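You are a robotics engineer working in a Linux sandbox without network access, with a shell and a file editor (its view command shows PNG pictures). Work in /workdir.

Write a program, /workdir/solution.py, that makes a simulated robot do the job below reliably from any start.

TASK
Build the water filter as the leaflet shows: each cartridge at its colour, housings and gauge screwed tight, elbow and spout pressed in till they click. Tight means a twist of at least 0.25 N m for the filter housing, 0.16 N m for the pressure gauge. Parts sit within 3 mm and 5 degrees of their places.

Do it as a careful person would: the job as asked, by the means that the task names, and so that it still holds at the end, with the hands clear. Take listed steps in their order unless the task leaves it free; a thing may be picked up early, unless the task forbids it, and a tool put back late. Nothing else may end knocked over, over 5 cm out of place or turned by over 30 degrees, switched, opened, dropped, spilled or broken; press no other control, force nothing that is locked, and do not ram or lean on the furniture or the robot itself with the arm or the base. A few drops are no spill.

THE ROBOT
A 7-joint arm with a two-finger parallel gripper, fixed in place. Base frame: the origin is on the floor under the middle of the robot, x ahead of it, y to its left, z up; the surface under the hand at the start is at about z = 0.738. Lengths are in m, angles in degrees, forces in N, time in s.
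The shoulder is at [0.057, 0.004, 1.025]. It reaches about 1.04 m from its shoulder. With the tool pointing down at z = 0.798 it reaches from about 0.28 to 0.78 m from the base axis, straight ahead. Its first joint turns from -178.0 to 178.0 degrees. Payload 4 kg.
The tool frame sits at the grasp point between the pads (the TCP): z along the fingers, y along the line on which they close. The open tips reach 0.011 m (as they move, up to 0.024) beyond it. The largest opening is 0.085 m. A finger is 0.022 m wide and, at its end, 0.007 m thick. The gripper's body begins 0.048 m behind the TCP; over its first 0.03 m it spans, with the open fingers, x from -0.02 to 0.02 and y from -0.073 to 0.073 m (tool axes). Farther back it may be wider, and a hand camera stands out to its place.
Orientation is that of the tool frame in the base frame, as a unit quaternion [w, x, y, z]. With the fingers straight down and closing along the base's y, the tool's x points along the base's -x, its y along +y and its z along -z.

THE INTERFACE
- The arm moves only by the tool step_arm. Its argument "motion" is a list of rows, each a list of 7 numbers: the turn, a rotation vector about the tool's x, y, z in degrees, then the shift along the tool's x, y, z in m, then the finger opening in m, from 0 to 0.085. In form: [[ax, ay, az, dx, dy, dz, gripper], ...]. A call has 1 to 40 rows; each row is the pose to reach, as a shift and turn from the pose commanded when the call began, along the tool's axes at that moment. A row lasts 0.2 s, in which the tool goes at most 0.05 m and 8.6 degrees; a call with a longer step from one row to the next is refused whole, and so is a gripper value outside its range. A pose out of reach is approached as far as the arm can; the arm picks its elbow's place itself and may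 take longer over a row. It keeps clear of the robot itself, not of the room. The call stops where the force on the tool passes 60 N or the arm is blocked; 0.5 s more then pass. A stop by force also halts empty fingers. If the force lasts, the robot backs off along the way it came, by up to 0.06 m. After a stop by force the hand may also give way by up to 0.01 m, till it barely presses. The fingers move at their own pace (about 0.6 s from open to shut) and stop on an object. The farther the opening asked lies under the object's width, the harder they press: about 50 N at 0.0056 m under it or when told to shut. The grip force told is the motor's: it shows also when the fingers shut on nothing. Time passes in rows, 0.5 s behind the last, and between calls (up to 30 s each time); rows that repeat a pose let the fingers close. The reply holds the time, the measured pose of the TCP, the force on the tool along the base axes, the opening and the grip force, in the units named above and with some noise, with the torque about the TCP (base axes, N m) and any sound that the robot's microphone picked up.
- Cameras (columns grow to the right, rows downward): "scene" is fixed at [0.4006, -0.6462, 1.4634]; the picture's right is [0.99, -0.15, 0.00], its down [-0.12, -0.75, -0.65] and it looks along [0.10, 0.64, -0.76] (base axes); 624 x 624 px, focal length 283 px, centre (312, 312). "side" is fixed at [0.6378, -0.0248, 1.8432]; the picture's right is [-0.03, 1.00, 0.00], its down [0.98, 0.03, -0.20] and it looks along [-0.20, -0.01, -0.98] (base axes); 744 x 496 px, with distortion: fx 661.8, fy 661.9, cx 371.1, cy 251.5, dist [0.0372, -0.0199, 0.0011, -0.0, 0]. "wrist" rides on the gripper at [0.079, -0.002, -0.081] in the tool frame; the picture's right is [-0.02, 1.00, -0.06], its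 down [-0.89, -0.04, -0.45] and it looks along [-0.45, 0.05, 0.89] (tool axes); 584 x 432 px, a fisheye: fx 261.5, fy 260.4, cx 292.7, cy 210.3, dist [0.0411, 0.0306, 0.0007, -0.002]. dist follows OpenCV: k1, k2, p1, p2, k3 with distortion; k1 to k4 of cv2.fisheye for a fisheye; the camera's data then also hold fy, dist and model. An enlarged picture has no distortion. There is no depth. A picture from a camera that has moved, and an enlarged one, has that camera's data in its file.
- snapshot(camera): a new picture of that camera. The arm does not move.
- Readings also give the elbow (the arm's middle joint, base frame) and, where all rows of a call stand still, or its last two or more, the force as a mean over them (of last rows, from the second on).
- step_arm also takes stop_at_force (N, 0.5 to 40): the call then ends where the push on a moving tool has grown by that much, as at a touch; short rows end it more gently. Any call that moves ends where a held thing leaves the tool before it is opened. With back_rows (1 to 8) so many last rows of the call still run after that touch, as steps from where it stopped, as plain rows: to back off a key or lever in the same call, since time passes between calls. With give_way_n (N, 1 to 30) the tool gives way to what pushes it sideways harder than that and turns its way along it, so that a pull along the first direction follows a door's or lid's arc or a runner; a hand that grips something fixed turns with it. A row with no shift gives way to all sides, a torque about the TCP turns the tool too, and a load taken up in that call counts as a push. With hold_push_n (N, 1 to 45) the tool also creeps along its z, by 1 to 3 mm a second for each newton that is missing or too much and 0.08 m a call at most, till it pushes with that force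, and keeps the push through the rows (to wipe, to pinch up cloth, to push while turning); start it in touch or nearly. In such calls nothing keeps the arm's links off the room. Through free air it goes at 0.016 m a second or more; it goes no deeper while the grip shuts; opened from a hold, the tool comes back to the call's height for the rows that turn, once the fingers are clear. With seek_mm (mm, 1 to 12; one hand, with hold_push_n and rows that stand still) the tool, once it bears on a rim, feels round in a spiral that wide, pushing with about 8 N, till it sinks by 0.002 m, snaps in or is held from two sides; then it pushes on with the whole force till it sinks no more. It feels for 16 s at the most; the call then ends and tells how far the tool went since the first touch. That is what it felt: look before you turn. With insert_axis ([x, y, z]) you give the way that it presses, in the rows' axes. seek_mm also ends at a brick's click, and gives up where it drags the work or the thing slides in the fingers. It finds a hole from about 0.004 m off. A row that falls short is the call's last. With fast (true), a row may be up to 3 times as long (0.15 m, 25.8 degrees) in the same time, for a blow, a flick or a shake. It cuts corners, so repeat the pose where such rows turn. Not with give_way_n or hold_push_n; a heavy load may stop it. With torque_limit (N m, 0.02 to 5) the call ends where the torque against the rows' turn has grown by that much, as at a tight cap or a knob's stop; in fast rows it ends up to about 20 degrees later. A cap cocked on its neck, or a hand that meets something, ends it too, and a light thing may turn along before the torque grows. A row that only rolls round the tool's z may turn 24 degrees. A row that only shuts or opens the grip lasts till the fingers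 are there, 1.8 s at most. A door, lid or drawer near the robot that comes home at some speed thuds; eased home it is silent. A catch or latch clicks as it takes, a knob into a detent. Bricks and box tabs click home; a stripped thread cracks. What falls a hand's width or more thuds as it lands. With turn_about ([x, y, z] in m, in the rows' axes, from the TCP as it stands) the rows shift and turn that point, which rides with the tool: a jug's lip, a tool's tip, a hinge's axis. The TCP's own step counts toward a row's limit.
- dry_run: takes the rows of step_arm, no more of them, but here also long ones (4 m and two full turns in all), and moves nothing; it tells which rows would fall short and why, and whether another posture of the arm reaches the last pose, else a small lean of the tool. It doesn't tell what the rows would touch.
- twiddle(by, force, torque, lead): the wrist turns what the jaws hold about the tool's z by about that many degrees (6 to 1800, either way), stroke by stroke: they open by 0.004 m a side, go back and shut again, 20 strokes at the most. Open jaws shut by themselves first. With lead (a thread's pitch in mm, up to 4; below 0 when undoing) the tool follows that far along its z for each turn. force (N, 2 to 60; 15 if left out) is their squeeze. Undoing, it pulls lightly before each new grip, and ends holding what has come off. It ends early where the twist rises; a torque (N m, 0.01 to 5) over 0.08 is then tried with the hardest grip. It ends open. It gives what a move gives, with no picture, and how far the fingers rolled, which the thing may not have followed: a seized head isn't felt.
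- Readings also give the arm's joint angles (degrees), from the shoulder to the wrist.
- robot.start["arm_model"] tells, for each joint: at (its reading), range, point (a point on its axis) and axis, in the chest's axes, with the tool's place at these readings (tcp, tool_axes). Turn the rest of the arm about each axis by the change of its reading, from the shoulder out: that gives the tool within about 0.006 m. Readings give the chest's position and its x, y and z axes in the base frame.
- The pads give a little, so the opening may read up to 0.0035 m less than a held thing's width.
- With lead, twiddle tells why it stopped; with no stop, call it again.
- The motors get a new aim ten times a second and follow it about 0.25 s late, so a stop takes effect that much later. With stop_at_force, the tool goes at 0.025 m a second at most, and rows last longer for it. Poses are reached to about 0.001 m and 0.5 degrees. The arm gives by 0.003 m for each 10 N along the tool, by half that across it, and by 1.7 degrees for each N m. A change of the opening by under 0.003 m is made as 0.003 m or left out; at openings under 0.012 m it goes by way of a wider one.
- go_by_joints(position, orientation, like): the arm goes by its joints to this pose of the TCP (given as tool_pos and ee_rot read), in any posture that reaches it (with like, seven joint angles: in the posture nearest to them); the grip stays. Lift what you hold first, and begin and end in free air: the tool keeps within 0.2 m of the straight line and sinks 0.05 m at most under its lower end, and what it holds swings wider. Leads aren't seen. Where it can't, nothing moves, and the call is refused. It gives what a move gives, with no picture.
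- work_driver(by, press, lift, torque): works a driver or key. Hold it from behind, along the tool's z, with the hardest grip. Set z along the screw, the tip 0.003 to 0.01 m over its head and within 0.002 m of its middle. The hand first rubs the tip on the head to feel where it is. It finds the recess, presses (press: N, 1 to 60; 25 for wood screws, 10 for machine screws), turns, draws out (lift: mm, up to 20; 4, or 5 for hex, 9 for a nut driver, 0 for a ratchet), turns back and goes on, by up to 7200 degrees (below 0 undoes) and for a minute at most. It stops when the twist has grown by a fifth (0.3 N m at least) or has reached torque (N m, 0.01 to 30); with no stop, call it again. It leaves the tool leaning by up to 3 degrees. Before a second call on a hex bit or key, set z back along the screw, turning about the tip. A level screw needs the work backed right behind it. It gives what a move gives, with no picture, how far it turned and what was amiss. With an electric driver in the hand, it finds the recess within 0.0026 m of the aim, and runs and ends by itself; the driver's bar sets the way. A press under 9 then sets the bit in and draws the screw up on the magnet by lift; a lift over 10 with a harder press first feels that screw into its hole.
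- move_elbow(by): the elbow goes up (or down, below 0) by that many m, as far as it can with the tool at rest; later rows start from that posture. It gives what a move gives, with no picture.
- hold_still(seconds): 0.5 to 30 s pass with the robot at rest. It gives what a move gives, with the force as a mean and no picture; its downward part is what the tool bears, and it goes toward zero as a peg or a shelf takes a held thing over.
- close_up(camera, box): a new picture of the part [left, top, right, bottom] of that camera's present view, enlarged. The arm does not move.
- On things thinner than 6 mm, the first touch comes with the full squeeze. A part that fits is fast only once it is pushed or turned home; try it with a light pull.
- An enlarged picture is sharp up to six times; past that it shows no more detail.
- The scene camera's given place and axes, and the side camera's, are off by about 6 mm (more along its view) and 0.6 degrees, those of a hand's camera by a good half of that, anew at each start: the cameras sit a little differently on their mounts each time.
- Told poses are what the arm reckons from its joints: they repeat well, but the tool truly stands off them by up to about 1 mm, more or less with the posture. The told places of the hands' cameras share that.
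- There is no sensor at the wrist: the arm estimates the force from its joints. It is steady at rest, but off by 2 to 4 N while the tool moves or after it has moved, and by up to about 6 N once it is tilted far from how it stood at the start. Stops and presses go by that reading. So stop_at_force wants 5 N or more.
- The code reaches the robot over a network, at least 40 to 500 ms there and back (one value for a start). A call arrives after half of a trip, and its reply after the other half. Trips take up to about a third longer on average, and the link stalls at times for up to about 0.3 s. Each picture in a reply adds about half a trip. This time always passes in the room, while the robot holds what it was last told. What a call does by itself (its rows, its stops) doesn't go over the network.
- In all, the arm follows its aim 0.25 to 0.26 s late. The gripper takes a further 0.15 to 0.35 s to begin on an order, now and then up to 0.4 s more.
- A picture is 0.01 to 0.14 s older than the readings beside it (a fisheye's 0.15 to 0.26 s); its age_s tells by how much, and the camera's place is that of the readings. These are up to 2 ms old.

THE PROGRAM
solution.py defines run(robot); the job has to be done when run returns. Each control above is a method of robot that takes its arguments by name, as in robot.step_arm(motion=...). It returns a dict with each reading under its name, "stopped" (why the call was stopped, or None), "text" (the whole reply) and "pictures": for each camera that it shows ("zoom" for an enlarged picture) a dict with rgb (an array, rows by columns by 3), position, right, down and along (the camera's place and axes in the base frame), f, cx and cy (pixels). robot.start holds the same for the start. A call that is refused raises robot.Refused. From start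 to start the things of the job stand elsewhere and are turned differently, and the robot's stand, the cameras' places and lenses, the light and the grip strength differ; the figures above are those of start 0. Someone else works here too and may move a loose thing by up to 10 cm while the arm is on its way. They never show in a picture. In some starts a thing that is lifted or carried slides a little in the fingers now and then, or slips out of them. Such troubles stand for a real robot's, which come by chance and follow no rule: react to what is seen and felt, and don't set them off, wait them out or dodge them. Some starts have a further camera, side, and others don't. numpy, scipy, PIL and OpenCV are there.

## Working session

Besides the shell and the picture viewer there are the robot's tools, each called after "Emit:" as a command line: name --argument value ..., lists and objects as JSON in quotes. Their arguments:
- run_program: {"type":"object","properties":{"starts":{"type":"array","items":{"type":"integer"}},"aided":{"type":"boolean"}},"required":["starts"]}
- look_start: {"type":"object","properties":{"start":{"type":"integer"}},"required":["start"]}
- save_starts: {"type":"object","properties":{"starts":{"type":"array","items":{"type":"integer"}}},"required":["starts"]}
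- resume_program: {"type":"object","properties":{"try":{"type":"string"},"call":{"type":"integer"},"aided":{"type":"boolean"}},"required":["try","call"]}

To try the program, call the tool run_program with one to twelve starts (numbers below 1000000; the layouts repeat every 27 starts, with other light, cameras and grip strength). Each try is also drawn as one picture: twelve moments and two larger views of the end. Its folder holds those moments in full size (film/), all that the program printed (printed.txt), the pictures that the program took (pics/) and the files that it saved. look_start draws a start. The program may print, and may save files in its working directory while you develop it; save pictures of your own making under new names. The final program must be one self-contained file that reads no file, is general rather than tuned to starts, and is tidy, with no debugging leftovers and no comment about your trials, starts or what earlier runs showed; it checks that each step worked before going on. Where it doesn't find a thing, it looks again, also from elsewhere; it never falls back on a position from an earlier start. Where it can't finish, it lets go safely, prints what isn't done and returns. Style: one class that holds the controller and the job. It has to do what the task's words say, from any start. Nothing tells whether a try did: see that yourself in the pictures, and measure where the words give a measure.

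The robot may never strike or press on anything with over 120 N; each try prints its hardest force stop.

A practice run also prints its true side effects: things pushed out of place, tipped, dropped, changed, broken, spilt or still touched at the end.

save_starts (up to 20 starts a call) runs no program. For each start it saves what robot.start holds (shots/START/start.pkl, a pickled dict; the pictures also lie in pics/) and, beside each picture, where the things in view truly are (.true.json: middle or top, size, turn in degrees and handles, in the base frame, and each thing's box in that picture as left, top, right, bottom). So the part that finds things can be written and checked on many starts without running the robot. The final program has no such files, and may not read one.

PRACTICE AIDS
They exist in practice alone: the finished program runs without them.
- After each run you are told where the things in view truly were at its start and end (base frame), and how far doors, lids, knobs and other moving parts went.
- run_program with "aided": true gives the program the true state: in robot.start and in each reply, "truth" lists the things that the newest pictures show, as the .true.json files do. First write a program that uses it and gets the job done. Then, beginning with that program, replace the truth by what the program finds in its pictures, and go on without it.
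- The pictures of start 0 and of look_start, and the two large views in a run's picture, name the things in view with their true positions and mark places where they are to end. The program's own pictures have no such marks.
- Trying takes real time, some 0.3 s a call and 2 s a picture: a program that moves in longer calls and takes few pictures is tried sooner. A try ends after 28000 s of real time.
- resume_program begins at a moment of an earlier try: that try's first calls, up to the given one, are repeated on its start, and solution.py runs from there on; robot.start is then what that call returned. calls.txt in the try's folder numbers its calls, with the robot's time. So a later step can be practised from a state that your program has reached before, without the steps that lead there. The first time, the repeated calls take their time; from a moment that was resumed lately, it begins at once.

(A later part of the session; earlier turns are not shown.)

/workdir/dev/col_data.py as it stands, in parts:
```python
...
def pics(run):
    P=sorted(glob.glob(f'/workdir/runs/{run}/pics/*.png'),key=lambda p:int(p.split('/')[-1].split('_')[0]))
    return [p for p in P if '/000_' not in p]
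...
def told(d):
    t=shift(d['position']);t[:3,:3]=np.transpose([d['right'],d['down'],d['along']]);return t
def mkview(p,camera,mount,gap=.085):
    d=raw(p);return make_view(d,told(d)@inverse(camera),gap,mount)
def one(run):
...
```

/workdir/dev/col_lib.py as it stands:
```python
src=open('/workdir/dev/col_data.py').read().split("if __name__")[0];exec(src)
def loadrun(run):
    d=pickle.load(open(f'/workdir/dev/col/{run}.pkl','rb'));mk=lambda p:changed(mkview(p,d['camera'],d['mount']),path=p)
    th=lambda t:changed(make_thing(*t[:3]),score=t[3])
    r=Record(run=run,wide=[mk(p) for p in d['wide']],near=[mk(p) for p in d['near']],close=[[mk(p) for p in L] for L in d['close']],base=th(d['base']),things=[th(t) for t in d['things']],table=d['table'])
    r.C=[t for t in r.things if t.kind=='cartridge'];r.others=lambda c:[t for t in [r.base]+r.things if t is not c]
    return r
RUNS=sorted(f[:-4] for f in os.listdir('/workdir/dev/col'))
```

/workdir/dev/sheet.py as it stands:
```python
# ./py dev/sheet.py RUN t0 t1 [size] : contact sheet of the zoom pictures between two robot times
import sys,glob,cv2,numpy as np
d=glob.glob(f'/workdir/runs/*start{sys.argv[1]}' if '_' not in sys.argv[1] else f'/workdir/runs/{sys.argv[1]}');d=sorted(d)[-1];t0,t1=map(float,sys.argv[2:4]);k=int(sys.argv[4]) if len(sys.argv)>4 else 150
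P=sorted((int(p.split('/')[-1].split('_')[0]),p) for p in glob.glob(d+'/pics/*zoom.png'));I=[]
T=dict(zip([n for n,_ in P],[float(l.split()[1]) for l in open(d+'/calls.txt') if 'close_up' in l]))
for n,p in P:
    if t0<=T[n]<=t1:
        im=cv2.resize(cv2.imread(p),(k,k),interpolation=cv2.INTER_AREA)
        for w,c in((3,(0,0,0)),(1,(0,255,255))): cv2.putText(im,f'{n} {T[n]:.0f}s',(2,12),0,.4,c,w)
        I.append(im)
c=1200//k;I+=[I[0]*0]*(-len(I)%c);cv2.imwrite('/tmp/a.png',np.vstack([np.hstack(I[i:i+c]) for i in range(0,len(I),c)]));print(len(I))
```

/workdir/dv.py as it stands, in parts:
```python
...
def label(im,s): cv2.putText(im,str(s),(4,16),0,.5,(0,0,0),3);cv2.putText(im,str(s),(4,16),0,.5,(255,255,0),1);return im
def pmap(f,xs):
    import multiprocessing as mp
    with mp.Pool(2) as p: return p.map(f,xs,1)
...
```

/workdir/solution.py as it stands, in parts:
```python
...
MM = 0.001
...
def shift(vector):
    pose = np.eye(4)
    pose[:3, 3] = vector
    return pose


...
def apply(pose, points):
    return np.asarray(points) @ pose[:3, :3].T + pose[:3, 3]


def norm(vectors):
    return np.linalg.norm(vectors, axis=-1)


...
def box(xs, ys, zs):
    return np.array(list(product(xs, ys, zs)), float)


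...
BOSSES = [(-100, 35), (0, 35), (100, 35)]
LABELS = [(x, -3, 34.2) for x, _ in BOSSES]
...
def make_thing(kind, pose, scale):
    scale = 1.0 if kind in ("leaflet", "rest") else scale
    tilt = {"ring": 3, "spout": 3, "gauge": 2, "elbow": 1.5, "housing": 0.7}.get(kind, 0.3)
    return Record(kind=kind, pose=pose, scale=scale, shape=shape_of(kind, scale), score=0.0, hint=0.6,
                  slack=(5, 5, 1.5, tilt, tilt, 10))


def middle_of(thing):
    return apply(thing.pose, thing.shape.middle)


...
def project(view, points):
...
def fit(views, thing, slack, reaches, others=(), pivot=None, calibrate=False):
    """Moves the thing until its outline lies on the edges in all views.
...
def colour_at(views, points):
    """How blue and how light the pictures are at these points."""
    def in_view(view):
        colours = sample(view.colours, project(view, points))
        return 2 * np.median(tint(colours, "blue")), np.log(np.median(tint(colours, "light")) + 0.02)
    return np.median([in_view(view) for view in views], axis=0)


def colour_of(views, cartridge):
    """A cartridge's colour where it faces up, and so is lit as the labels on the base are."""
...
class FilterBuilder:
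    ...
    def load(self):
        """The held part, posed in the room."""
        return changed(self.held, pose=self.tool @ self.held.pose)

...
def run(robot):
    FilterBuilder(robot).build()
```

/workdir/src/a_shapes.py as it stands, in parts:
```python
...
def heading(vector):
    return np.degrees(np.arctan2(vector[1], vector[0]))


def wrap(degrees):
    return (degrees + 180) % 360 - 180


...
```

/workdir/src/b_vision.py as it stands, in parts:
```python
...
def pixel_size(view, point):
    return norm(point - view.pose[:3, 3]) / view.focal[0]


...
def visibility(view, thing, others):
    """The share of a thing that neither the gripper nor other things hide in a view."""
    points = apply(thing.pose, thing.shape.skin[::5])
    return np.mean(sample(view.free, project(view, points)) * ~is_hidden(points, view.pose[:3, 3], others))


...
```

```bash
cd /workdir; cp solution.py dev/keep/candidateD.py; cat > /tmp/c5.py <<'EOF'
exec(open('/workdir/dev/col_lib.py').read())
def f(run):
    d=pickle.load(open(f'/workdir/dev/col/{run}.pkl','rb')) if os.path.exists(f'/workdir/dev/col/{run}.pkl') else pickle.load(open(glob.glob(f'/workdir/dev/col/*_{run[4:]}.pkl')[0],'rb'))
    base=make_thing(*d['base'][:3]);C=[make_thing('cartridge',base.pose@shift(np.array([*at,34])*MM*base.scale),base.scale) for at in BOSSES]
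    N=[mkview(p,d['camera'],d['mount']) for p in d['near']]
    L=np.array([colour_at(N,apply(base.pose,(box((-10,0,10),(-2,2),(0,))+l)*MM*base.scale)) for l in LABELS]);votes=['']*3
    for p in pics(run):
        n=int(p.split('/')[-1].split('_')[0])
        if 'zoom' not in p or not 170<n<560: continue
        j=json.load(open(p[:-4]+'.json'));v0=Record(pose=told(j)@d['mount'],fisheye=None,focal=np.array([j['f']]*2),centre=np.array([j['cx'],j['cy']]))
        for i,c in enumerate(C):
            m=middle_of(c)
            if len(votes[i])<1 and norm(project(v0,m)-292)<130 and norm(m-v0.pose[:3,3])<.24:
                v=mkview(p,d['camera'],d['mount'],.048);t=fit([v],c,(2,2,1,1.5,1.5,2),(5,3,2,1.5))
                if t.score>.55: votes[i]+='WBO'[np.argmin(norm(L-colour_of([v],t)))]
    return ''.join(v or '?' for v in votes)
U=[r for r in sorted(os.listdir('runs')) if r[:3] in('030','031','032','037','038','040')]
print(' '.join(f'{k[9:]}:{v}' for k,v in zip(U,pmap(f,U))))
EOF
time ./py /tmp/c5.py
```

```text
1000:WBO 1001:WBO 1002:WBO 1003:WBO 1004:WBO 1005:WBO 1006:WBO 1007:WBO 1008:BBO 1009:WBO 1010:WBO 1011:WBO 1012:WBO 1013:WBO 1014:WBO 1015:WBO 1016:WBO 1017:WBO 1018:WBO 1019:WBO 1020:WBO 1021:WBO 1022:WBO 1023:WBO 1024:WBO 1025:WBO 1026:WBO 1032:WBO 1042:WBO 1043:WBO 1054:WBO 1055:WBO 1056:BWO 1069:BBO 1070:WBO 1074:WBO
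real	0m7.146s
user	0m11.012s
sys	0m0.576s
```

```bash
cd /workdir && cat > /tmp/c6.py <<'EOF'
exec(open('/workdir/dev/col_lib.py').read())
rows=[]
for run in('031_start1008','040_start1069','032_start1016'):
    d=pickle.load(open(f'/workdir/dev/col/{run}.pkl','rb'))
    base=make_thing(*d['base'][:3]);C=[make_thing('cartridge',base.pose@shift(np.array([*at,34])*MM*base.scale),base.scale) for at in BOSSES];I=[None]*3
    for p in pics(run):
        n=int(p.split('/')[-1].split('_')[0])
        if 'zoom' not in p or not 170<n<660: continue
        j=json.load(open(p[:-4]+'.json'));v0=Record(pose=told(j)@d['mount'],fisheye=None,focal=np.array([j['f']]*2),centre=np.array([j['cx'],j['cy']]))
        for i,c in enumerate(C):
            m=middle_of(c)
            if I[i] is None and norm(project(v0,m)-292)<130 and norm(m-v0.pose[:3,3])<.24:
                v=mkview(p,d['camera'],d['mount'],.048);t=fit([v],c,(2,2,1,1.5,1.5,2),(5,3,2,1.5))
                if t.score>.55: I[i]=label(cv2.resize(cv2.imread(p),(130,130),interpolation=cv2.INTER_AREA),f'{run[-4:]} s{i} {n}')
    rows.append(np.hstack(I))
cv2.imwrite('dev/sheet.png',np.hstack(rows))
EOF
./py /tmp/c6.py
```

```text
(no output)
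```

View /workdir/dev/sheet.png

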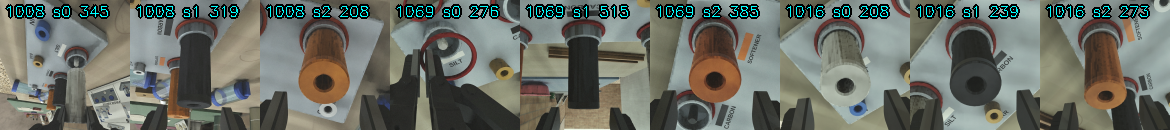

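Emit:
run_program --starts '[1056,1057,1058,1059,1060,1061]'

```text
start 1056: the program ran to its end; ended at 1650 s after 839 calls; force stops 0; side effects: none; picture: runs/041_start1056/film.png
truly, at the start (base frame, m): filter base middle [0.487, 0.219, 0.768], turned 140.0 degrees; sealing ring middle [0.357, 0.471, 0.754], turned -89.0 degrees; white cartridge middle [0.47, 0.585, 0.79], turned -81.0 degrees; sealing ring middle [0.447, 0.472, 0.754], turned 117.0 degrees; black cartridge middle [0.641, 0.568, 0.79], turned -19.0 degrees; sealing ring middle [0.531, 0.479, 0.754], turned 86.0 degrees; orange cartridge middle [0.36, 0.577, 0.79], turned 178.0 degrees; filter housing middle [0.491, -0.008, 0.766], turned 112.0 degrees; filter housing middle [0.647, 0.017, 0.766], turned 89.0 degrees; filter housing middle [0.899, 0.051, 0.766], turned 24.0 degrees; pressure gauge middle [0.598, -0.202, 0.757], turned -173.0 degrees; inlet elbow middle [0.53, -0.222, 0.744], turned 69.0 degrees; swan-neck spout middle [0.689, -0.158, 0.83], turned 6.0 degrees; fitting block middle [0.595, -0.135, 0.751], turned -84.0 degrees
truly, at the end (base frame, m): filter base middle [0.488, 0.22, 0.768], turned 139.0 degrees; sealing ring middle [0.544, 0.121, 0.775], turned -134.0 degrees; white cartridge middle [0.544, 0.121, 0.827], turned -125.0 degrees; sealing ring middle [0.463, 0.19, 0.775], turned 91.0 degrees; black cartridge middle [0.463, 0.191, 0.827], turned 165.0 degrees; sealing ring middle [0.382, 0.261, 0.775], turned 92.0 degrees; orange cartridge middle [0.382, 0.261, 0.827], turned 154.0 degrees; filter housing middle [0.544, 0.121, 0.847], turned 166.0 degrees; filter housing middle [0.463, 0.191, 0.847], turned 72.0 degrees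; filter housing middle [0.382, 0.261, 0.847], turned -74.0 degrees; pressure gauge middle [0.56, 0.221, 0.8], turned -143.0 degrees; inlet elbow middle [0.632, 0.159, 0.799], turned 140.0 degrees; swan-neck spout middle [0.433, 0.367, 0.859], turned 139.0 degrees
The housing is tight at 1.09 N m.
Setback: the housing has moved
The housing is tight at 0.69 N m.
The housing is tight at 0.56 N m.
The gauge is tight at 0.67 N m.
The elbow clicked.
The spout clicked.
The filter is built.

start 1057: the program ran to its end; ended at 1443 s after 753 calls; force stops 0; side effects: none; picture: runs/041_start1057/film.png
truly, at the start (base frame, m): filter base middle [0.492, 0.217, 0.761], turned -67.0 degrees; sealing ring middle [0.401, 0.517, 0.75], turned 70.0 degrees; white cartridge middle [0.363, 0.609, 0.781], turned 87.0 degrees; sealing ring middle [0.493, 0.479, 0.75], turned -134.0 degrees; black cartridge middle [0.59, 0.594, 0.781], turned 144.0 degrees; sealing ring middle [0.58, 0.448, 0.75], turned -131.0 degrees; orange cartridge middle [0.505, 0.565, 0.781], turned -44.0 degrees; filter housing middle [0.368, 0.093, 0.759], turned 84.0 degrees; filter housing middle [0.513, -0.028, 0.759], turned -14.0 degrees; filter housing middle [0.703, 0.07, 0.759], turned -19.0 degrees; pressure gauge middle [0.532, -0.114, 0.75], turned 26.0 degrees; inlet elbow middle [0.439, -0.075, 0.738], turned 59.0 degrees; swan-neck spout middle [0.627, -0.22, 0.819], turned -7.0 degrees; fitting block middle [0.545, -0.179, 0.744], turned -97.0 degrees
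truly, at the end (base frame, m): filter base middle [0.491, 0.217, 0.761], turned -66.0 degrees; sealing ring middle [0.565, 0.138, 0.767], turned 29.0 degrees; white cartridge middle [0.482, 0.324, 0.816], turned 58.0 degrees; sealing ring middle [0.523, 0.231, 0.767], turned -150.0 degrees; black cartridge middle [0.523, 0.231, 0.816], turned -154.0 degrees; sealing ring middle [0.483, 0.324, 0.767], turned -131.0 degrees; orange cartridge middle [0.564, 0.138, 0.816], turned 37.0 degrees; filter housing middle [0.523, 0.232, 0.836], turned -14.0 degrees; filter housing middle [0.482, 0.324, 0.836], turned 13.0 degrees; filter housing middle [0.564, 0.139, 0.836], turned 95.0 degrees; pressure gauge middle [0.428, 0.245, 0.791], turned -50.0 degrees; inlet elbow middle [0.392, 0.328, 0.79], turned -67.0 degrees; swan-neck spout middle [0.478, 0.069, 0.847], turned -65.0 degrees
The housing is tight at 0.80 N m.
The housing is tight at 0.93 N m.
The housing is tight at 0.59 N m.
The gauge is tight at 0.58 N m.
The elbow clicked.
The spout clicked.
The filter is built.

start 1058: the program ran to its end; ended at 1334 s after 709 calls; force stops 0; side effects: none; picture: runs/041_start1058/film.png
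truly, at the start (base frame, m): filter base middle [0.623, 0.097, 0.77], turned 70.0 degrees; sealing ring middle [0.496, 0.393, 0.757], turned -107.0 degrees; white cartridge middle [0.803, 0.399, 0.791], turned -53.0 degrees; sealing ring middle [0.583, 0.373, 0.757], turned -82.0 degrees; black cartridge middle [0.468, 0.508, 0.791], turned 152.0 degrees; sealing ring middle [0.668, 0.354, 0.757], turned 66.0 degrees; orange cartridge middle [0.56, 0.48, 0.791], turned 64.0 degrees; filter housing middle [0.376, -0.074, 0.768], turned 39.0 degrees; filter housing middle [0.506, -0.126, 0.768], turned -11.0 degrees; filter housing middle [0.628, -0.149, 0.807], turned -29.0 degrees; pressure gauge middle [0.448, -0.298, 0.759], turned 96.0 degrees; inlet elbow middle [0.336, -0.122, 0.746], turned -27.0 degrees; swan-neck spout middle [0.621, -0.259, 0.829], turned -5.0 degrees; seal rest middle [0.582, 0.375, 0.747], turned -104.0 degrees
truly, at the end (base frame, m): filter base middle [0.622, 0.098, 0.77], turned 70.0 degrees; sealing ring middle [0.553, 0.012, 0.776], turned -141.0 degrees; white cartridge middle [0.553, 0.013, 0.826], turned 43.0 degrees; sealing ring middle [0.587, 0.109, 0.776], turned -110.0 degrees; black cartridge middle [0.588, 0.11, 0.826], turned 107.0 degrees; sealing ring middle [0.622, 0.207, 0.776], turned 31.0 degrees; orange cartridge middle [0.622, 0.207, 0.826], turned 51.0 degrees; filter housing middle [0.622, 0.207, 0.846], turned 8.0 degrees; filter housing middle [0.553, 0.013, 0.846], turned 91.0 degrees; filter housing middle [0.588, 0.11, 0.846], turned -124.0 degrees; pressure gauge middle [0.648, 0.034, 0.801], turned -65.0 degrees; inlet elbow middle [0.617, -0.053, 0.8], turned 69.0 degrees; swan-neck spout middle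 [0.734, 0.197, 0.857], turned 70.0 degrees
truly, parts that move: cream mailer left inner wall turns from 90 (shut) to 0 (open) degrees: 0 at the start, 0 to 0 on the way, 0 at the end
The housing is tight at 0.80 N m.
The housing is tight at 0.93 N m.
The housing is tight at 0.86 N m.
The gauge is tight at 0.85 N m.
The elbow clicked.
The spout clicked.
The filter is built.

start 1059: the program ran to its end; ended at 1479 s after 838 calls; force stops 0; side effects: none; picture: runs/041_start1059/film.png
truly, at the start (base frame, m): filter base middle [0.635, 0.146, 0.773], turned 116.0 degrees; sealing ring middle [0.507, 0.395, 0.761], turned 68.0 degrees; white cartridge middle [0.542, 0.46, 0.794], turned 46.0 degrees; sealing ring middle [0.598, 0.39, 0.761], turned -93.0 degrees; black cartridge middle [0.621, -0.086, 0.794], turned 43.0 degrees; sealing ring middle [0.689, 0.379, 0.761], turned -69.0 degrees; orange cartridge middle [0.398, 0.422, 0.794], turned -164.0 degrees; filter housing middle [0.498, -0.08, 0.771], turned 155.0 degrees; filter housing middle [0.682, 0.478, 0.81], turned -58.0 degrees; filter housing middle [0.767, -0.069, 0.771], turned 65.0 degrees; pressure gauge middle [0.697, -0.284, 0.763], turned 13.0 degrees; inlet elbow middle [0.564, -0.239, 0.75], turned -76.0 degrees; swan-neck spout middle [0.706, -0.194, 0.833], turned 10.0 degrees
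truly, at the end (base frame, m): filter base middle [0.635, 0.146, 0.773], turned 116.0 degrees; sealing ring middle [0.602, 0.13, 0.78], turned 68.0 degrees; white cartridge middle [0.648, 0.036, 0.83], turned 12.0 degrees; sealing ring middle [0.647, 0.036, 0.78], turned -108.0 degrees; black cartridge middle [0.602, 0.13, 0.83], turned 67.0 degrees; sealing ring middle [0.555, 0.223, 0.78], turned 9.0 degrees; orange cartridge middle [0.555, 0.223, 0.83], turned 170.0 degrees; filter housing middle [0.648, 0.036, 0.85], turned -161.0 degrees; filter housing middle [0.602, 0.13, 0.85], turned 167.0 degrees; filter housing middle [0.556, 0.223, 0.85], turned 121.0 degrees; pressure gauge middle [0.7, 0.12, 0.804], turned -175.0 degrees; inlet elbow middle [0.741, 0.036, 0.803], turned 116.0 degrees; swan-neck spout middle [0.642, 0.298, 0.861], turned 117.0 degrees
The housing is tight at 0.91 N m.
The housing is tight at 0.86 N m.
The housing is tight at 0.48 N m.
The gauge is tight at 0.43 N m.
The elbow clicked.
The spout clicked.
The filter is built.

start 1060: the program ran to its end; ended at 1407 s after 770 calls; force stops 0; side effects: none; picture: runs/041_start1060/film.png
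truly, at the start (base frame, m): filter base middle [0.531, 0.115, 0.777], turned -5.0 degrees; sealing ring middle [0.406, 0.35, 0.763], turned 78.0 degrees; white cartridge middle [0.607, 0.449, 0.799], turned 93.0 degrees; sealing ring middle [0.501, 0.335, 0.763], turned 81.0 degrees; black cartridge middle [0.771, 0.368, 0.799], turned -164.0 degrees; sealing ring middle [0.587, 0.315, 0.763], turned -101.0 degrees; orange cartridge middle [0.409, 0.467, 0.799], turned 14.0 degrees; filter housing middle [0.395, -0.029, 0.775], turned 25.0 degrees; filter housing middle [0.435, -0.122, 0.775], turned -170.0 degrees; filter housing middle [0.617, -0.153, 0.775], turned 79.0 degrees; pressure gauge middle [0.473, -0.337, 0.766], turned -158.0 degrees; inlet elbow middle [0.302, -0.184, 0.753], turned -28.0 degrees; swan-neck spout middle [0.554, -0.309, 0.838], turned 1.0 degrees; fitting block middle [0.463, -0.278, 0.759], turned -89.0 degrees; leaflet middle [0.829, 0.07, 0.878], turned -103.0 degrees
truly, at the end (base frame, m): filter base middle [0.531, 0.115, 0.777], turned -5.0 degrees; sealing ring middle [0.535, 0.151, 0.784], turned 40.0 degrees; white cartridge middle [0.429, 0.16, 0.835], turned 74.0 degrees; sealing ring middle [0.428, 0.161, 0.784], turned 67.0 degrees; black cartridge middle [0.534, 0.152, 0.835], turned 112.0 degrees; sealing ring middle [0.64, 0.143, 0.784], turned -134.0 degrees; orange cartridge middle [0.641, 0.144, 0.835], turned -25.0 degrees; filter housing middle [0.428, 0.16, 0.855], turned 112.0 degrees; filter housing middle [0.64, 0.144, 0.855], turned 116.0 degrees; filter housing middle [0.534, 0.152, 0.855], turned -25.0 degrees; pressure gauge middle [0.475, 0.072, 0.809], turned -168.0 degrees; inlet elbow middle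 [0.38, 0.079, 0.808], turned -5.0 degrees; swan-neck spout middle [0.66, 0.03, 0.867], turned -5.0 degrees
Setback: the cartridge slipped out of the fingers
The housing is tight at 1.13 N m.
The housing is tight at 0.92 N m.
The housing is tight at 0.66 N m.
The gauge is tight at 0.88 N m.
The elbow clicked.
The spout clicked.
The filter is built.

start 1061: the program ran to its end; ended at 1432 s after 776 calls; force stops 0; side effects: none; picture: runs/041_start1061/film.png
truly, at the start (base frame, m): filter base middle [0.561, 0.225, 0.772], turned 0.0 degrees; sealing ring middle [0.4, 0.461, 0.76], turned 92.0 degrees; white cartridge middle [0.452, 0.002, 0.792], turned -46.0 degrees; sealing ring middle [0.498, 0.463, 0.76], turned 91.0 degrees; black cartridge middle [0.524, 0.56, 0.792], turned 60.0 degrees; sealing ring middle [0.587, 0.463, 0.76], turned -85.0 degrees; orange cartridge middle [0.581, 0.526, 0.792], turned -175.0 degrees; filter housing middle [0.359, 0.538, 0.808], turned -126.0 degrees; filter housing middle [0.57, 0.033, 0.77], turned 149.0 degrees; filter housing middle [0.713, 0.02, 0.77], turned 148.0 degrees; pressure gauge middle [0.645, -0.162, 0.756], turned 155.0 degrees; inlet elbow middle [0.514, -0.252, 0.749], turned 107.0 degrees; swan-neck spout middle [0.681, -0.137, 0.829], turned 11.0 degrees; fitting block middle [0.592, -0.123, 0.755], turned -79.0 degrees
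truly, at the end (base frame, m): filter base middle [0.561, 0.225, 0.772], turned 0.0 degrees; sealing ring middle [0.561, 0.259, 0.778], turned 69.0 degrees; white cartridge middle [0.461, 0.259, 0.826], turned -24.0 degrees; sealing ring middle [0.461, 0.259, 0.778], turned 110.0 degrees; black cartridge middle [0.561, 0.259, 0.826], turned -41.0 degrees; sealing ring middle [0.66, 0.26, 0.778], turned -19.0 degrees; orange cartridge middle [0.66, 0.26, 0.826], turned -73.0 degrees; filter housing middle [0.561, 0.26, 0.845], turned 2.0 degrees; filter housing middle [0.461, 0.259, 0.845], turned 76.0 degrees; filter housing middle [0.66, 0.26, 0.845], turned 64.0 degrees; pressure gauge middle [0.511, 0.18, 0.802], turned 179.0 degrees; inlet elbow middle [0.422, 0.179, 0.801], turned 1.0 degrees; swan-neck spout middle [0.689, 0.155, 0.856], turned 0.0 degrees
The housing is tight at 1.25 N m.
The housing is tight at 0.99 N m.
The housing is tight at 0.94 N m.
The gauge is tight at 0.83 N m.
The elbow clicked.
The spout clicked.
The filter is built.
```

Emit:
run_program --starts '[1062,1063,1064,1065,1066,1067]'

```text
start 1062: the program ran to its end; ended at 2011 s after 955 calls; force stops 0; side effects: none; picture: runs/042_start1062/film.png
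truly, at the start (base frame, m): filter base middle [0.503, 0.094, 0.761], turned -101.0 degrees; sealing ring middle [0.551, 0.314, 0.751], turned -124.0 degrees; white cartridge middle [0.667, 0.405, 0.781], turned -89.0 degrees; sealing ring middle [0.639, 0.292, 0.751], turned 73.0 degrees; black cartridge middle [0.834, 0.405, 0.781], turned -87.0 degrees; sealing ring middle [0.725, 0.27, 0.751], turned -104.0 degrees; orange cartridge middle [0.522, 0.474, 0.781], turned -67.0 degrees; filter housing middle [0.393, -0.091, 0.759], turned -22.0 degrees; filter housing middle [0.49, -0.153, 0.759], turned 52.0 degrees; filter housing middle [0.664, -0.191, 0.759], turned 61.0 degrees; pressure gauge middle [0.45, -0.331, 0.746], turned 153.0 degrees; inlet elbow middle [0.385, -0.21, 0.74], turned 83.0 degrees; swan-neck spout middle [0.543, -0.329, 0.817], turned -9.0 degrees; seal rest middle [0.639, 0.292, 0.741], turned -104.0 degrees
truly, at the end (base frame, m): filter base middle [0.502, 0.093, 0.761], turned -101.0 degrees; sealing ring middle [0.535, 0.086, 0.767], turned -144.0 degrees; white cartridge middle [0.554, 0.181, 0.814], turned -55.0 degrees; sealing ring middle [0.554, 0.181, 0.767], turned 75.0 degrees; black cartridge middle [0.535, 0.086, 0.814], turned -150.0 degrees; sealing ring middle [0.517, -0.008, 0.767], turned -175.0 degrees; orange cartridge middle [0.516, -0.007, 0.814], turned -107.0 degrees; filter housing middle [0.517, -0.008, 0.832], turned -14.0 degrees; filter housing middle [0.535, 0.087, 0.832], turned -138.0 degrees; filter housing middle [0.554, 0.181, 0.832], turned -127.0 degrees; pressure gauge middle [0.469, 0.149, 0.79], turned 7.0 degrees; inlet elbow middle [0.485, 0.233, 0.789], turned -102.0 degrees; swan-neck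 spout middle [0.412, -0.015, 0.843], turned -101.0 degrees
Setback: the cartridge slipped out of the fingers
Setback: the cartridge slipped out of the fingers
The housing is tight at 0.75 N m.
The housing is tight at 0.72 N m.
The housing is tight at 0.62 N m.
The gauge is tight at 0.80 N m.
The elbow clicked.
The spout clicked.
The filter is built.

start 1063: the program ran to its end; ended at 1528 s after 808 calls; force stops 0; side effects: none; picture: runs/042_start1063/film.png
truly, at the start (base frame, m): filter base middle [0.526, 0.242, 0.77], turned 99.0 degrees; sealing ring middle [0.441, 0.478, 0.756], turned -87.0 degrees; white cartridge middle [0.645, 0.583, 0.792], turned 46.0 degrees; sealing ring middle [0.531, 0.473, 0.756], turned -71.0 degrees; black cartridge middle [0.579, 0.674, 0.792], turned 174.0 degrees; sealing ring middle [0.627, 0.465, 0.756], turned -87.0 degrees; orange cartridge middle [0.399, 0.565, 0.792], turned -93.0 degrees; filter housing middle [0.455, -0.019, 0.769], turned 163.0 degrees; filter housing middle [0.622, -0.004, 0.769], turned 18.0 degrees; filter housing middle [0.718, 0.165, 0.769], turned -49.0 degrees; pressure gauge middle [0.636, -0.229, 0.76], turned 119.0 degrees; inlet elbow middle [0.491, -0.176, 0.747], turned 176.0 degrees; swan-neck spout middle [0.708, -0.156, 0.832], turned -2.0 degrees
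truly, at the end (base frame, m): filter base middle [0.525, 0.242, 0.77], turned 99.0 degrees; sealing ring middle [0.488, 0.235, 0.777], turned -105.0 degrees; white cartridge middle [0.506, 0.13, 0.828], turned -122.0 degrees; sealing ring middle [0.505, 0.131, 0.777], turned -96.0 degrees; black cartridge middle [0.488, 0.236, 0.828], turned -77.0 degrees; sealing ring middle [0.472, 0.34, 0.777], turned -20.0 degrees; orange cartridge middle [0.471, 0.34, 0.828], turned -106.0 degrees; filter housing middle [0.506, 0.131, 0.849], turned -68.0 degrees; filter housing middle [0.489, 0.236, 0.849], turned 171.0 degrees; filter housing middle [0.471, 0.341, 0.849], turned -159.0 degrees; pressure gauge middle [0.581, 0.197, 0.802], turned 65.0 degrees; inlet elbow middle [0.597, 0.103, 0.801], turned 100.0 degrees; swan-neck spout middle [0.577, 0.388, 0.861], turned 100.0 degrees
The housing is tight at 0.71 N m.
The housing is tight at 0.65 N m.
The housing is tight at 0.76 N m.
The gauge is tight at 0.83 N m.
The elbow clicked.
The spout clicked.
The filter is built.

start 1064: the program ran to its end; ended at 1471 s after 794 calls; force stops 0; side effects: none; picture: runs/042_start1064/film.png
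truly, at the start (base frame, m): filter base middle [0.544, 0.078, 0.776], turned 163.0 degrees; sealing ring middle [0.388, 0.278, 0.766], turned -78.0 degrees; white cartridge middle [0.695, 0.422, 0.796], turned -4.0 degrees; sealing ring middle [0.473, 0.291, 0.766], turned -72.0 degrees; black cartridge middle [0.457, 0.397, 0.796], turned -133.0 degrees; sealing ring middle [0.565, 0.306, 0.766], turned -83.0 degrees; orange cartridge middle [0.653, 0.338, 0.796], turned 4.0 degrees; filter housing middle [0.38, -0.132, 0.774], turned -147.0 degrees; filter housing middle [0.527, -0.131, 0.774], turned 168.0 degrees; filter housing middle [0.733, -0.153, 0.774], turned 71.0 degrees; pressure gauge middle [0.502, -0.339, 0.766], turned 175.0 degrees; inlet elbow middle [0.421, -0.361, 0.754], turned 162.0 degrees; swan-neck spout middle [0.572, -0.292, 0.831], turned -8.0 degrees; seal rest middle [0.476, 0.29, 0.756], turned -82.0 degrees
truly, at the end (base frame, m): filter base middle [0.545, 0.076, 0.776], turned 163.0 degrees; sealing ring middle [0.442, 0.072, 0.782], turned -110.0 degrees; white cartridge middle [0.628, 0.017, 0.828], turned 127.0 degrees; sealing ring middle [0.535, 0.043, 0.782], turned -103.0 degrees; black cartridge middle [0.535, 0.044, 0.828], turned -179.0 degrees; sealing ring middle [0.628, 0.016, 0.782], turned -130.0 degrees; orange cartridge middle [0.442, 0.072, 0.828], turned -12.0 degrees; filter housing middle [0.627, 0.016, 0.847], turned 45.0 degrees; filter housing middle [0.535, 0.044, 0.847], turned -169.0 degrees; filter housing middle [0.443, 0.072, 0.847], turned 57.0 degrees; pressure gauge middle [0.603, 0.104, 0.805], turned -119.0 degrees; inlet elbow middle [0.686, 0.079, 0.804], turned 164.0 degrees; swan-neck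 spout middle [0.446, 0.177, 0.858], turned 164.0 degrees
The housing is tight at 1.09 N m.
The housing is tight at 0.77 N m.
The housing is tight at 0.84 N m.
The gauge is tight at 0.79 N m.
The elbow clicked.
The spout clicked.
The filter is built.

start 1065: the program ran to its end; ended at 1631 s after 879 calls; force stops 0; side effects: none; picture: runs/042_start1065/film.png
truly, at the start (base frame, m): filter base middle [0.452, 0.054, 0.766], turned -81.0 degrees; sealing ring middle [0.488, 0.299, 0.753], turned -90.0 degrees; white cartridge middle [0.757, 0.251, 0.788], turned -73.0 degrees; sealing ring middle [0.576, 0.294, 0.753], turned -92.0 degrees; black cartridge middle [0.477, 0.403, 0.788], turned -146.0 degrees; sealing ring middle [0.674, 0.293, 0.753], turned -96.0 degrees; orange cartridge middle [0.71, 0.389, 0.788], turned -49.0 degrees; filter housing middle [0.463, -0.196, 0.764], turned 13.0 degrees; filter housing middle [0.608, -0.125, 0.764], turned -114.0 degrees; filter housing middle [0.727, -0.065, 0.764], turned -112.0 degrees; pressure gauge middle [0.619, -0.336, 0.756], turned 10.0 degrees; inlet elbow middle [0.531, -0.375, 0.743], turned 118.0 degrees; swan-neck spout middle [0.676, -0.287, 0.828], turned 7.0 degrees; seal rest middle [0.581, 0.293, 0.743], turned -92.0 degrees
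truly, at the end (base frame, m): filter base middle [0.449, 0.052, 0.766], turned -82.0 degrees; sealing ring middle [0.471, 0.163, 0.773], turned -119.0 degrees; white cartridge middle [0.471, 0.164, 0.825], turned 155.0 degrees; sealing ring middle [0.487, 0.058, 0.773], turned -117.0 degrees; black cartridge middle [0.487, 0.058, 0.825], turned 180.0 degrees; sealing ring middle [0.502, -0.048, 0.773], turned 160.0 degrees; orange cartridge middle [0.501, -0.048, 0.825], turned 127.0 degrees; filter housing middle [0.502, -0.049, 0.846], turned 122.0 degrees; filter housing middle [0.487, 0.058, 0.846], turned 137.0 degrees; filter housing middle [0.472, 0.164, 0.846], turned 1.0 degrees; pressure gauge middle [0.394, 0.099, 0.799], turned -72.0 degrees; inlet elbow middle [0.381, 0.194, 0.798], turned -82.0 degrees; swan-neck spout middle [0.393, -0.094, 0.858], turned -83.0 degrees
The housing is tight at 0.78 N m.
The housing is tight at 0.97 N m.
The housing is tight at 1.05 N m.
Setback: the gauge slipped out of the fingers
The gauge is tight at 0.34 N m.
The elbow clicked.
The spout clicked.
The filter is built.

start 1066: the program ran to its end; ended at 1843 s after 913 calls; force stops 0; side effects: wf block hangs over the edge; picture: runs/042_start1066/film.png
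truly, at the start (base frame, m): filter base middle [0.564, 0.079, 0.765], turned -4.0 degrees; sealing ring middle [0.572, 0.259, 0.754], turned 80.0 degrees; white cartridge middle [0.414, -0.224, 0.785], turned 119.0 degrees; sealing ring middle [0.663, 0.247, 0.754], turned 97.0 degrees; black cartridge middle [0.504, 0.278, 0.785], turned 142.0 degrees; sealing ring middle [0.753, 0.228, 0.754], turned 80.0 degrees; orange cartridge middle [0.573, 0.364, 0.785], turned -62.0 degrees; filter housing middle [0.404, -0.115, 0.763], turned 17.0 degrees; filter housing middle [0.701, 0.397, 0.8], turned -90.0 degrees; filter housing middle [0.654, -0.152, 0.763], turned 126.0 degrees; pressure gauge middle [0.493, -0.321, 0.769], turned 150.0 degrees; inlet elbow middle [0.388, -0.303, 0.743], turned 144.0 degrees; swan-neck spout middle [0.581, -0.333, 0.821], turned 13.0 degrees; seal rest middle [0.666, 0.243, 0.744], turned -100.0 degrees
truly, at the end (base frame, m): filter base middle [0.564, 0.078, 0.765], turned -5.0 degrees; sealing ring middle [0.469, 0.12, 0.771], turned 75.0 degrees; white cartridge middle [0.469, 0.12, 0.818], turned 167.0 degrees; sealing ring middle [0.567, 0.112, 0.771], turned 87.0 degrees; black cartridge middle [0.567, 0.113, 0.818], turned 120.0 degrees; sealing ring middle [0.665, 0.105, 0.771], turned -3.0 degrees; orange cartridge middle [0.665, 0.105, 0.818], turned -81.0 degrees; filter housing middle [0.665, 0.105, 0.838], turned -123.0 degrees; filter housing middle [0.567, 0.113, 0.838], turned 73.0 degrees; filter housing middle [0.469, 0.12, 0.838], turned 74.0 degrees; pressure gauge middle [0.512, 0.038, 0.794], turned -35.0 degrees; inlet elbow middle [0.424, 0.045, 0.793], turned -3.0 degrees; swan-neck spout middle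 [0.684, -0.001, 0.848], turned -5.0 degrees
The housing is tight at 0.58 N m.
The housing is tight at 0.65 N m.
The housing is tight at 0.78 N m.
The gauge is tight at 0.78 N m.
Setback: the elbow has moved
The elbow clicked.
The spout clicked.
The filter is built.

start 1067: the program ran to its end; ended at 1444 s after 749 calls; force stops 0; side effects: none; picture: runs/042_start1067/film.png
truly, at the start (base frame, m): filter base middle [0.499, 0.169, 0.773], turned 7.0 degrees; sealing ring middle [0.367, 0.377, 0.763], turned 80.0 degrees; white cartridge middle [0.518, -0.024, 0.792], turned -96.0 degrees; sealing ring middle [0.455, 0.369, 0.763], turned 88.0 degrees; black cartridge middle [0.375, 0.486, 0.792], turned 44.0 degrees; sealing ring middle [0.541, 0.355, 0.763], turned 79.0 degrees; orange cartridge middle [0.572, 0.518, 0.792], turned 95.0 degrees; filter housing middle [0.408, 0.036, 0.771], turned -179.0 degrees; filter housing middle [0.456, 0.502, 0.807], turned -28.0 degrees; filter housing middle [0.619, -0.104, 0.771], turned -101.0 degrees; pressure gauge middle [0.503, -0.276, 0.764], turned -83.0 degrees; inlet elbow middle [0.398, -0.132, 0.752], turned -103.0 degrees; swan-neck spout middle [0.574, -0.256, 0.827], turned -1.0 degrees; fitting block middle [0.496, -0.225, 0.758], turned -91.0 degrees; leaflet middle [0.818, 0.018, 0.878], turned -89.0 degrees
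truly, at the end (base frame, m): filter base middle [0.498, 0.168, 0.773], turned 6.0 degrees; sealing ring middle [0.587, 0.21, 0.779], turned 52.0 degrees; white cartridge middle [0.403, 0.19, 0.824], turned -50.0 degrees; sealing ring middle [0.402, 0.191, 0.779], turned 74.0 degrees; black cartridge middle [0.495, 0.201, 0.824], turned 18.0 degrees; sealing ring middle [0.494, 0.201, 0.779], turned 60.0 degrees; orange cartridge middle [0.587, 0.211, 0.824], turned 62.0 degrees; filter housing middle [0.587, 0.211, 0.842], turned -133.0 degrees; filter housing middle [0.495, 0.201, 0.842], turned -124.0 degrees; filter housing middle [0.402, 0.191, 0.842], turned 77.0 degrees; pressure gauge middle [0.456, 0.121, 0.801], turned 138.0 degrees; inlet elbow middle [0.374, 0.112, 0.8], turned 6.0 degrees; swan-neck spout middle [0.624, 0.116, 0.852], turned 7.0 degrees
The housing is tight at 0.59 N m.
The housing is tight at 0.84 N m.
The housing is tight at 0.87 N m.
The gauge is tight at 0.94 N m.
The elbow clicked.
The spout clicked.
The filter is built.
```

```bash
cd /workdir; cat > /tmp/b1.py <<'EOF'
exec(open('/workdir/dev/col_lib.py').read())
run='042_start1066';one(run);r=loadrun(run);d=pickle.load(open(f'/workdir/dev/col/{run}.pkl','rb'))
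B=[t for t in r.things if t.kind=='block'][0];print('start',middle_of(B),heading(B.pose[:,0]),B.score)
T=dict(zip([int(p.split('/')[-1].split('_')[0]) for p in pics(run)],[float(l.split()[1]) for l in open(f'runs/{run}/calls.txt') if 'close_up' in l or 'snapshot' in l]))
for p in pics(run):
    n=int(p.split('/')[-1].split('_')[0]);v=mkview(p,d['camera'],d['mount'],.05)
    if visibility(v,B,[])>.45 and pixel_size(v,middle_of(B))<.0021:
        f=fit([v],B,(15,15,.5,.1,.1,10),(20,15,10,7,5,3,2,1.5))
        print(n,p[-9:-4],int(T[n]),((middle_of(f)-middle_of(B))*1e3).round()[:2],round(wrap(heading(f.pose[:,0])-heading(B.pose[:,0])),1),round(f.score,2))
EOF
./py /tmp/b1.py
```

```text
start [ 0.4941 -0.3218  0.7474] 102.64167971842878 0.5700434495850224
15 wrist 27 [0. 0.] 0.1 0.59
19 wrist 34 [-1.  2.] 1.8 0.42
45 wrist 62 [ 1. -3.] 4.7 0.33
49 wrist 66 [ 0. -0.] -0.0 0.58
65 _zoom 112 [-0. -0.] -0.7 0.45
298 _zoom 516 [-3. 24.] -13.8 0.17
300 _zoom 518 [-1. 24.] -14.3 0.17
307 _zoom 532 [-0. -3.] -0.0 0.61
387 _zoom 691 [ 4. 38.] 3.9 0.37
513 _zoom 943 [-0. -1.] -0.1 0.69
516 _zoom 948 [-1. -0.] -0.2 0.68
519 _zoom 954 [-3. -0.] -0.2 0.47
697 wrist 1268 [5. 2.] -1.5 0.14
700 wrist 1272 [4. 6.] -6.5 0.12
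721 wrist 1303 [-5. -4.] 5.5 0.1
724 wrist 1307 [ 7. -1.] 1.6 0.16
909 _zoom 1722 [-7. -3.] 9.1 0.15
913 _zoom 1742 [-10.  -3.] 11.0 0.22
919 _zoom 1751 [-8. -6.] 6.0 0.13
```

View /workdir/runs/042_start1066/film.png

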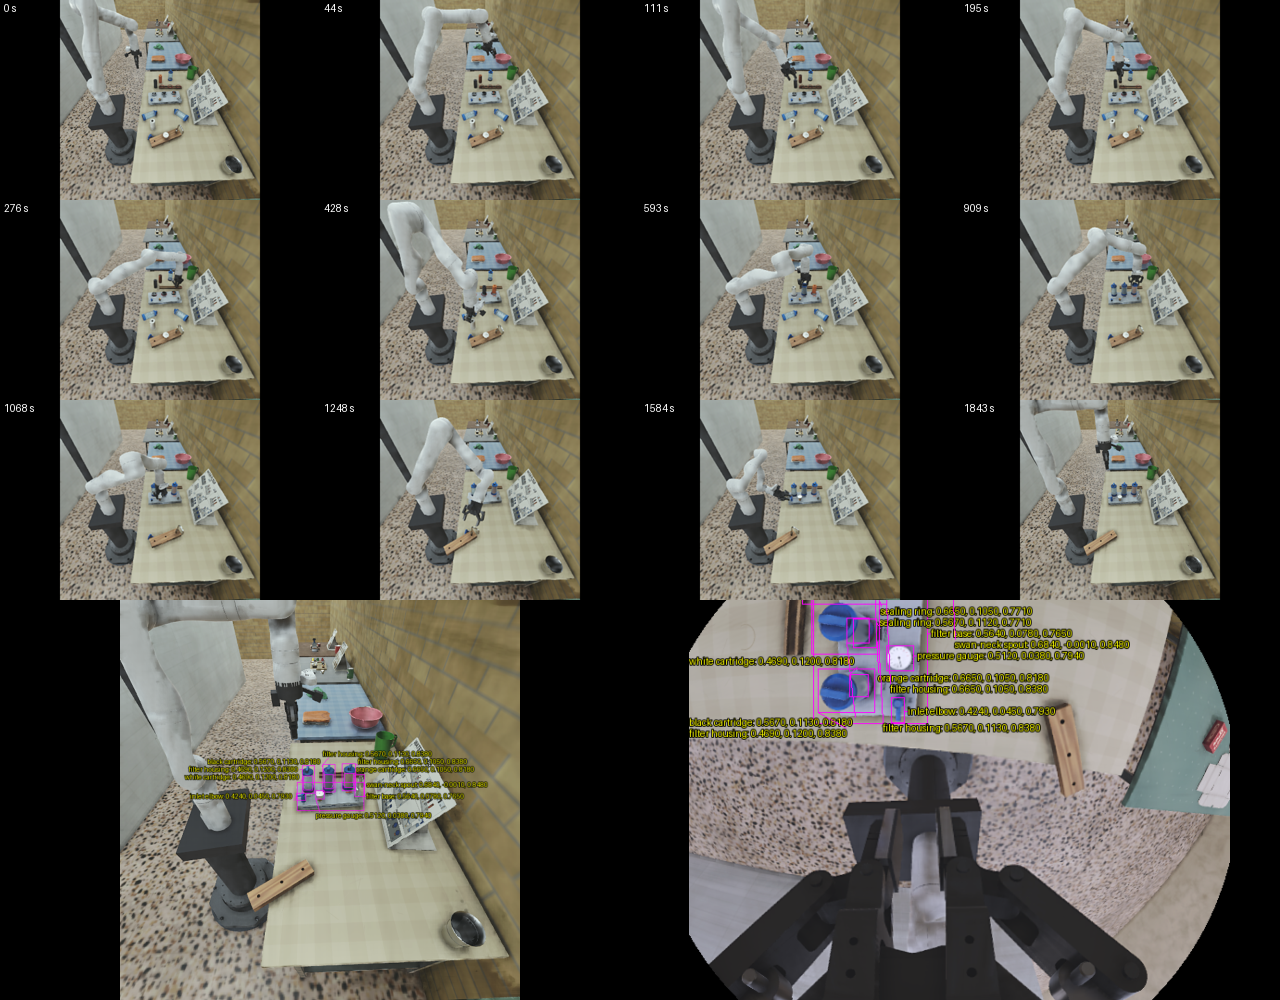

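```bash
cd /workdir && awk '$2>1150 && $2<1275' runs/042_start1066/calls.txt | tr '\n' ';'; ./py dev/sheet.py 042_start1066 935 1460 200 && cp /tmp/a.png dev/sheet.png
```

```text
575 1150.7 s step_arm;576 1152.5 s step_arm;577 1153.4 s step_arm;578 1154.4 s step_arm;579 1156.3 s step_arm;580 1158.8 s step_arm;581 1160.6 s step_arm;582 1162.5 s step_arm;583 1163.5 s step_arm;584 1164.5 s step_arm;585 1166.4 s step_arm;586 1168.9 s step_arm;587 1170.7 s step_arm;588 1172.5 s step_arm;589 1173.5 s step_arm;590 1174.4 s step_arm;591 1176.3 s step_arm;592 1179.3 s step_arm;593 1181.1 s step_arm;594 1182.8 s step_arm;595 1183.8 s step_arm;596 1184.8 s step_arm;597 1186.6 s step_arm;598 1188.0 s step_arm;599 1189.2 s step_arm;600 1190.4 s step_arm;601 1191.6 s step_arm;602 1192.9 s step_arm;603 1194.1 s step_arm;604 1195.9 s step_arm;605 1199.0 s go_by_joints;606 1204.4 s go_by_joints;607 1205.7 s hold_still;608 1206.0 s close_up;609 1209.9 s go_by_joints;610 1211.2 s hold_still;611 1211.5 s close_up;612 1213.8 s hold_still;613 1214.1 s close_up;614 1217.3 s go_by_joints;615 1218.6 s hold_still;616 1218.9 s close_up;617 1223.2 s go_by_joints;618 1224.5 s hold_still;619 1224.8 s close_up;620 1229.0 s step_arm;621 1232.1 s go_by_joints;622 1236.7 s go_by_joints;623 1240.7 s go_by_joints;624 1241.9 s go_by_joints;625 1243.2 s hold_still;626 1243.5 s close_up;627 1244.9 s hold_still;628 1246.4 s go_by_joints;629 1248.2 s step_arm;630 1251.7 s go_by_joints;631 1254.9 s go_by_joints;632 1258.2 s go_by_joints;633 1259.4 s hold_still;634 1259.7 s snapshot;635 1262.4 s go_by_joints;636 1263.7 s hold_still;637 1264.0 s snapshot;638 1266.7 s go_by_joints;639 1268.0 s hold_still;640 1268.3 s snapshot;641 1271.2 s go_by_joints;642 1272.5 s hold_still;643 1272.8 s snapshot;24
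```

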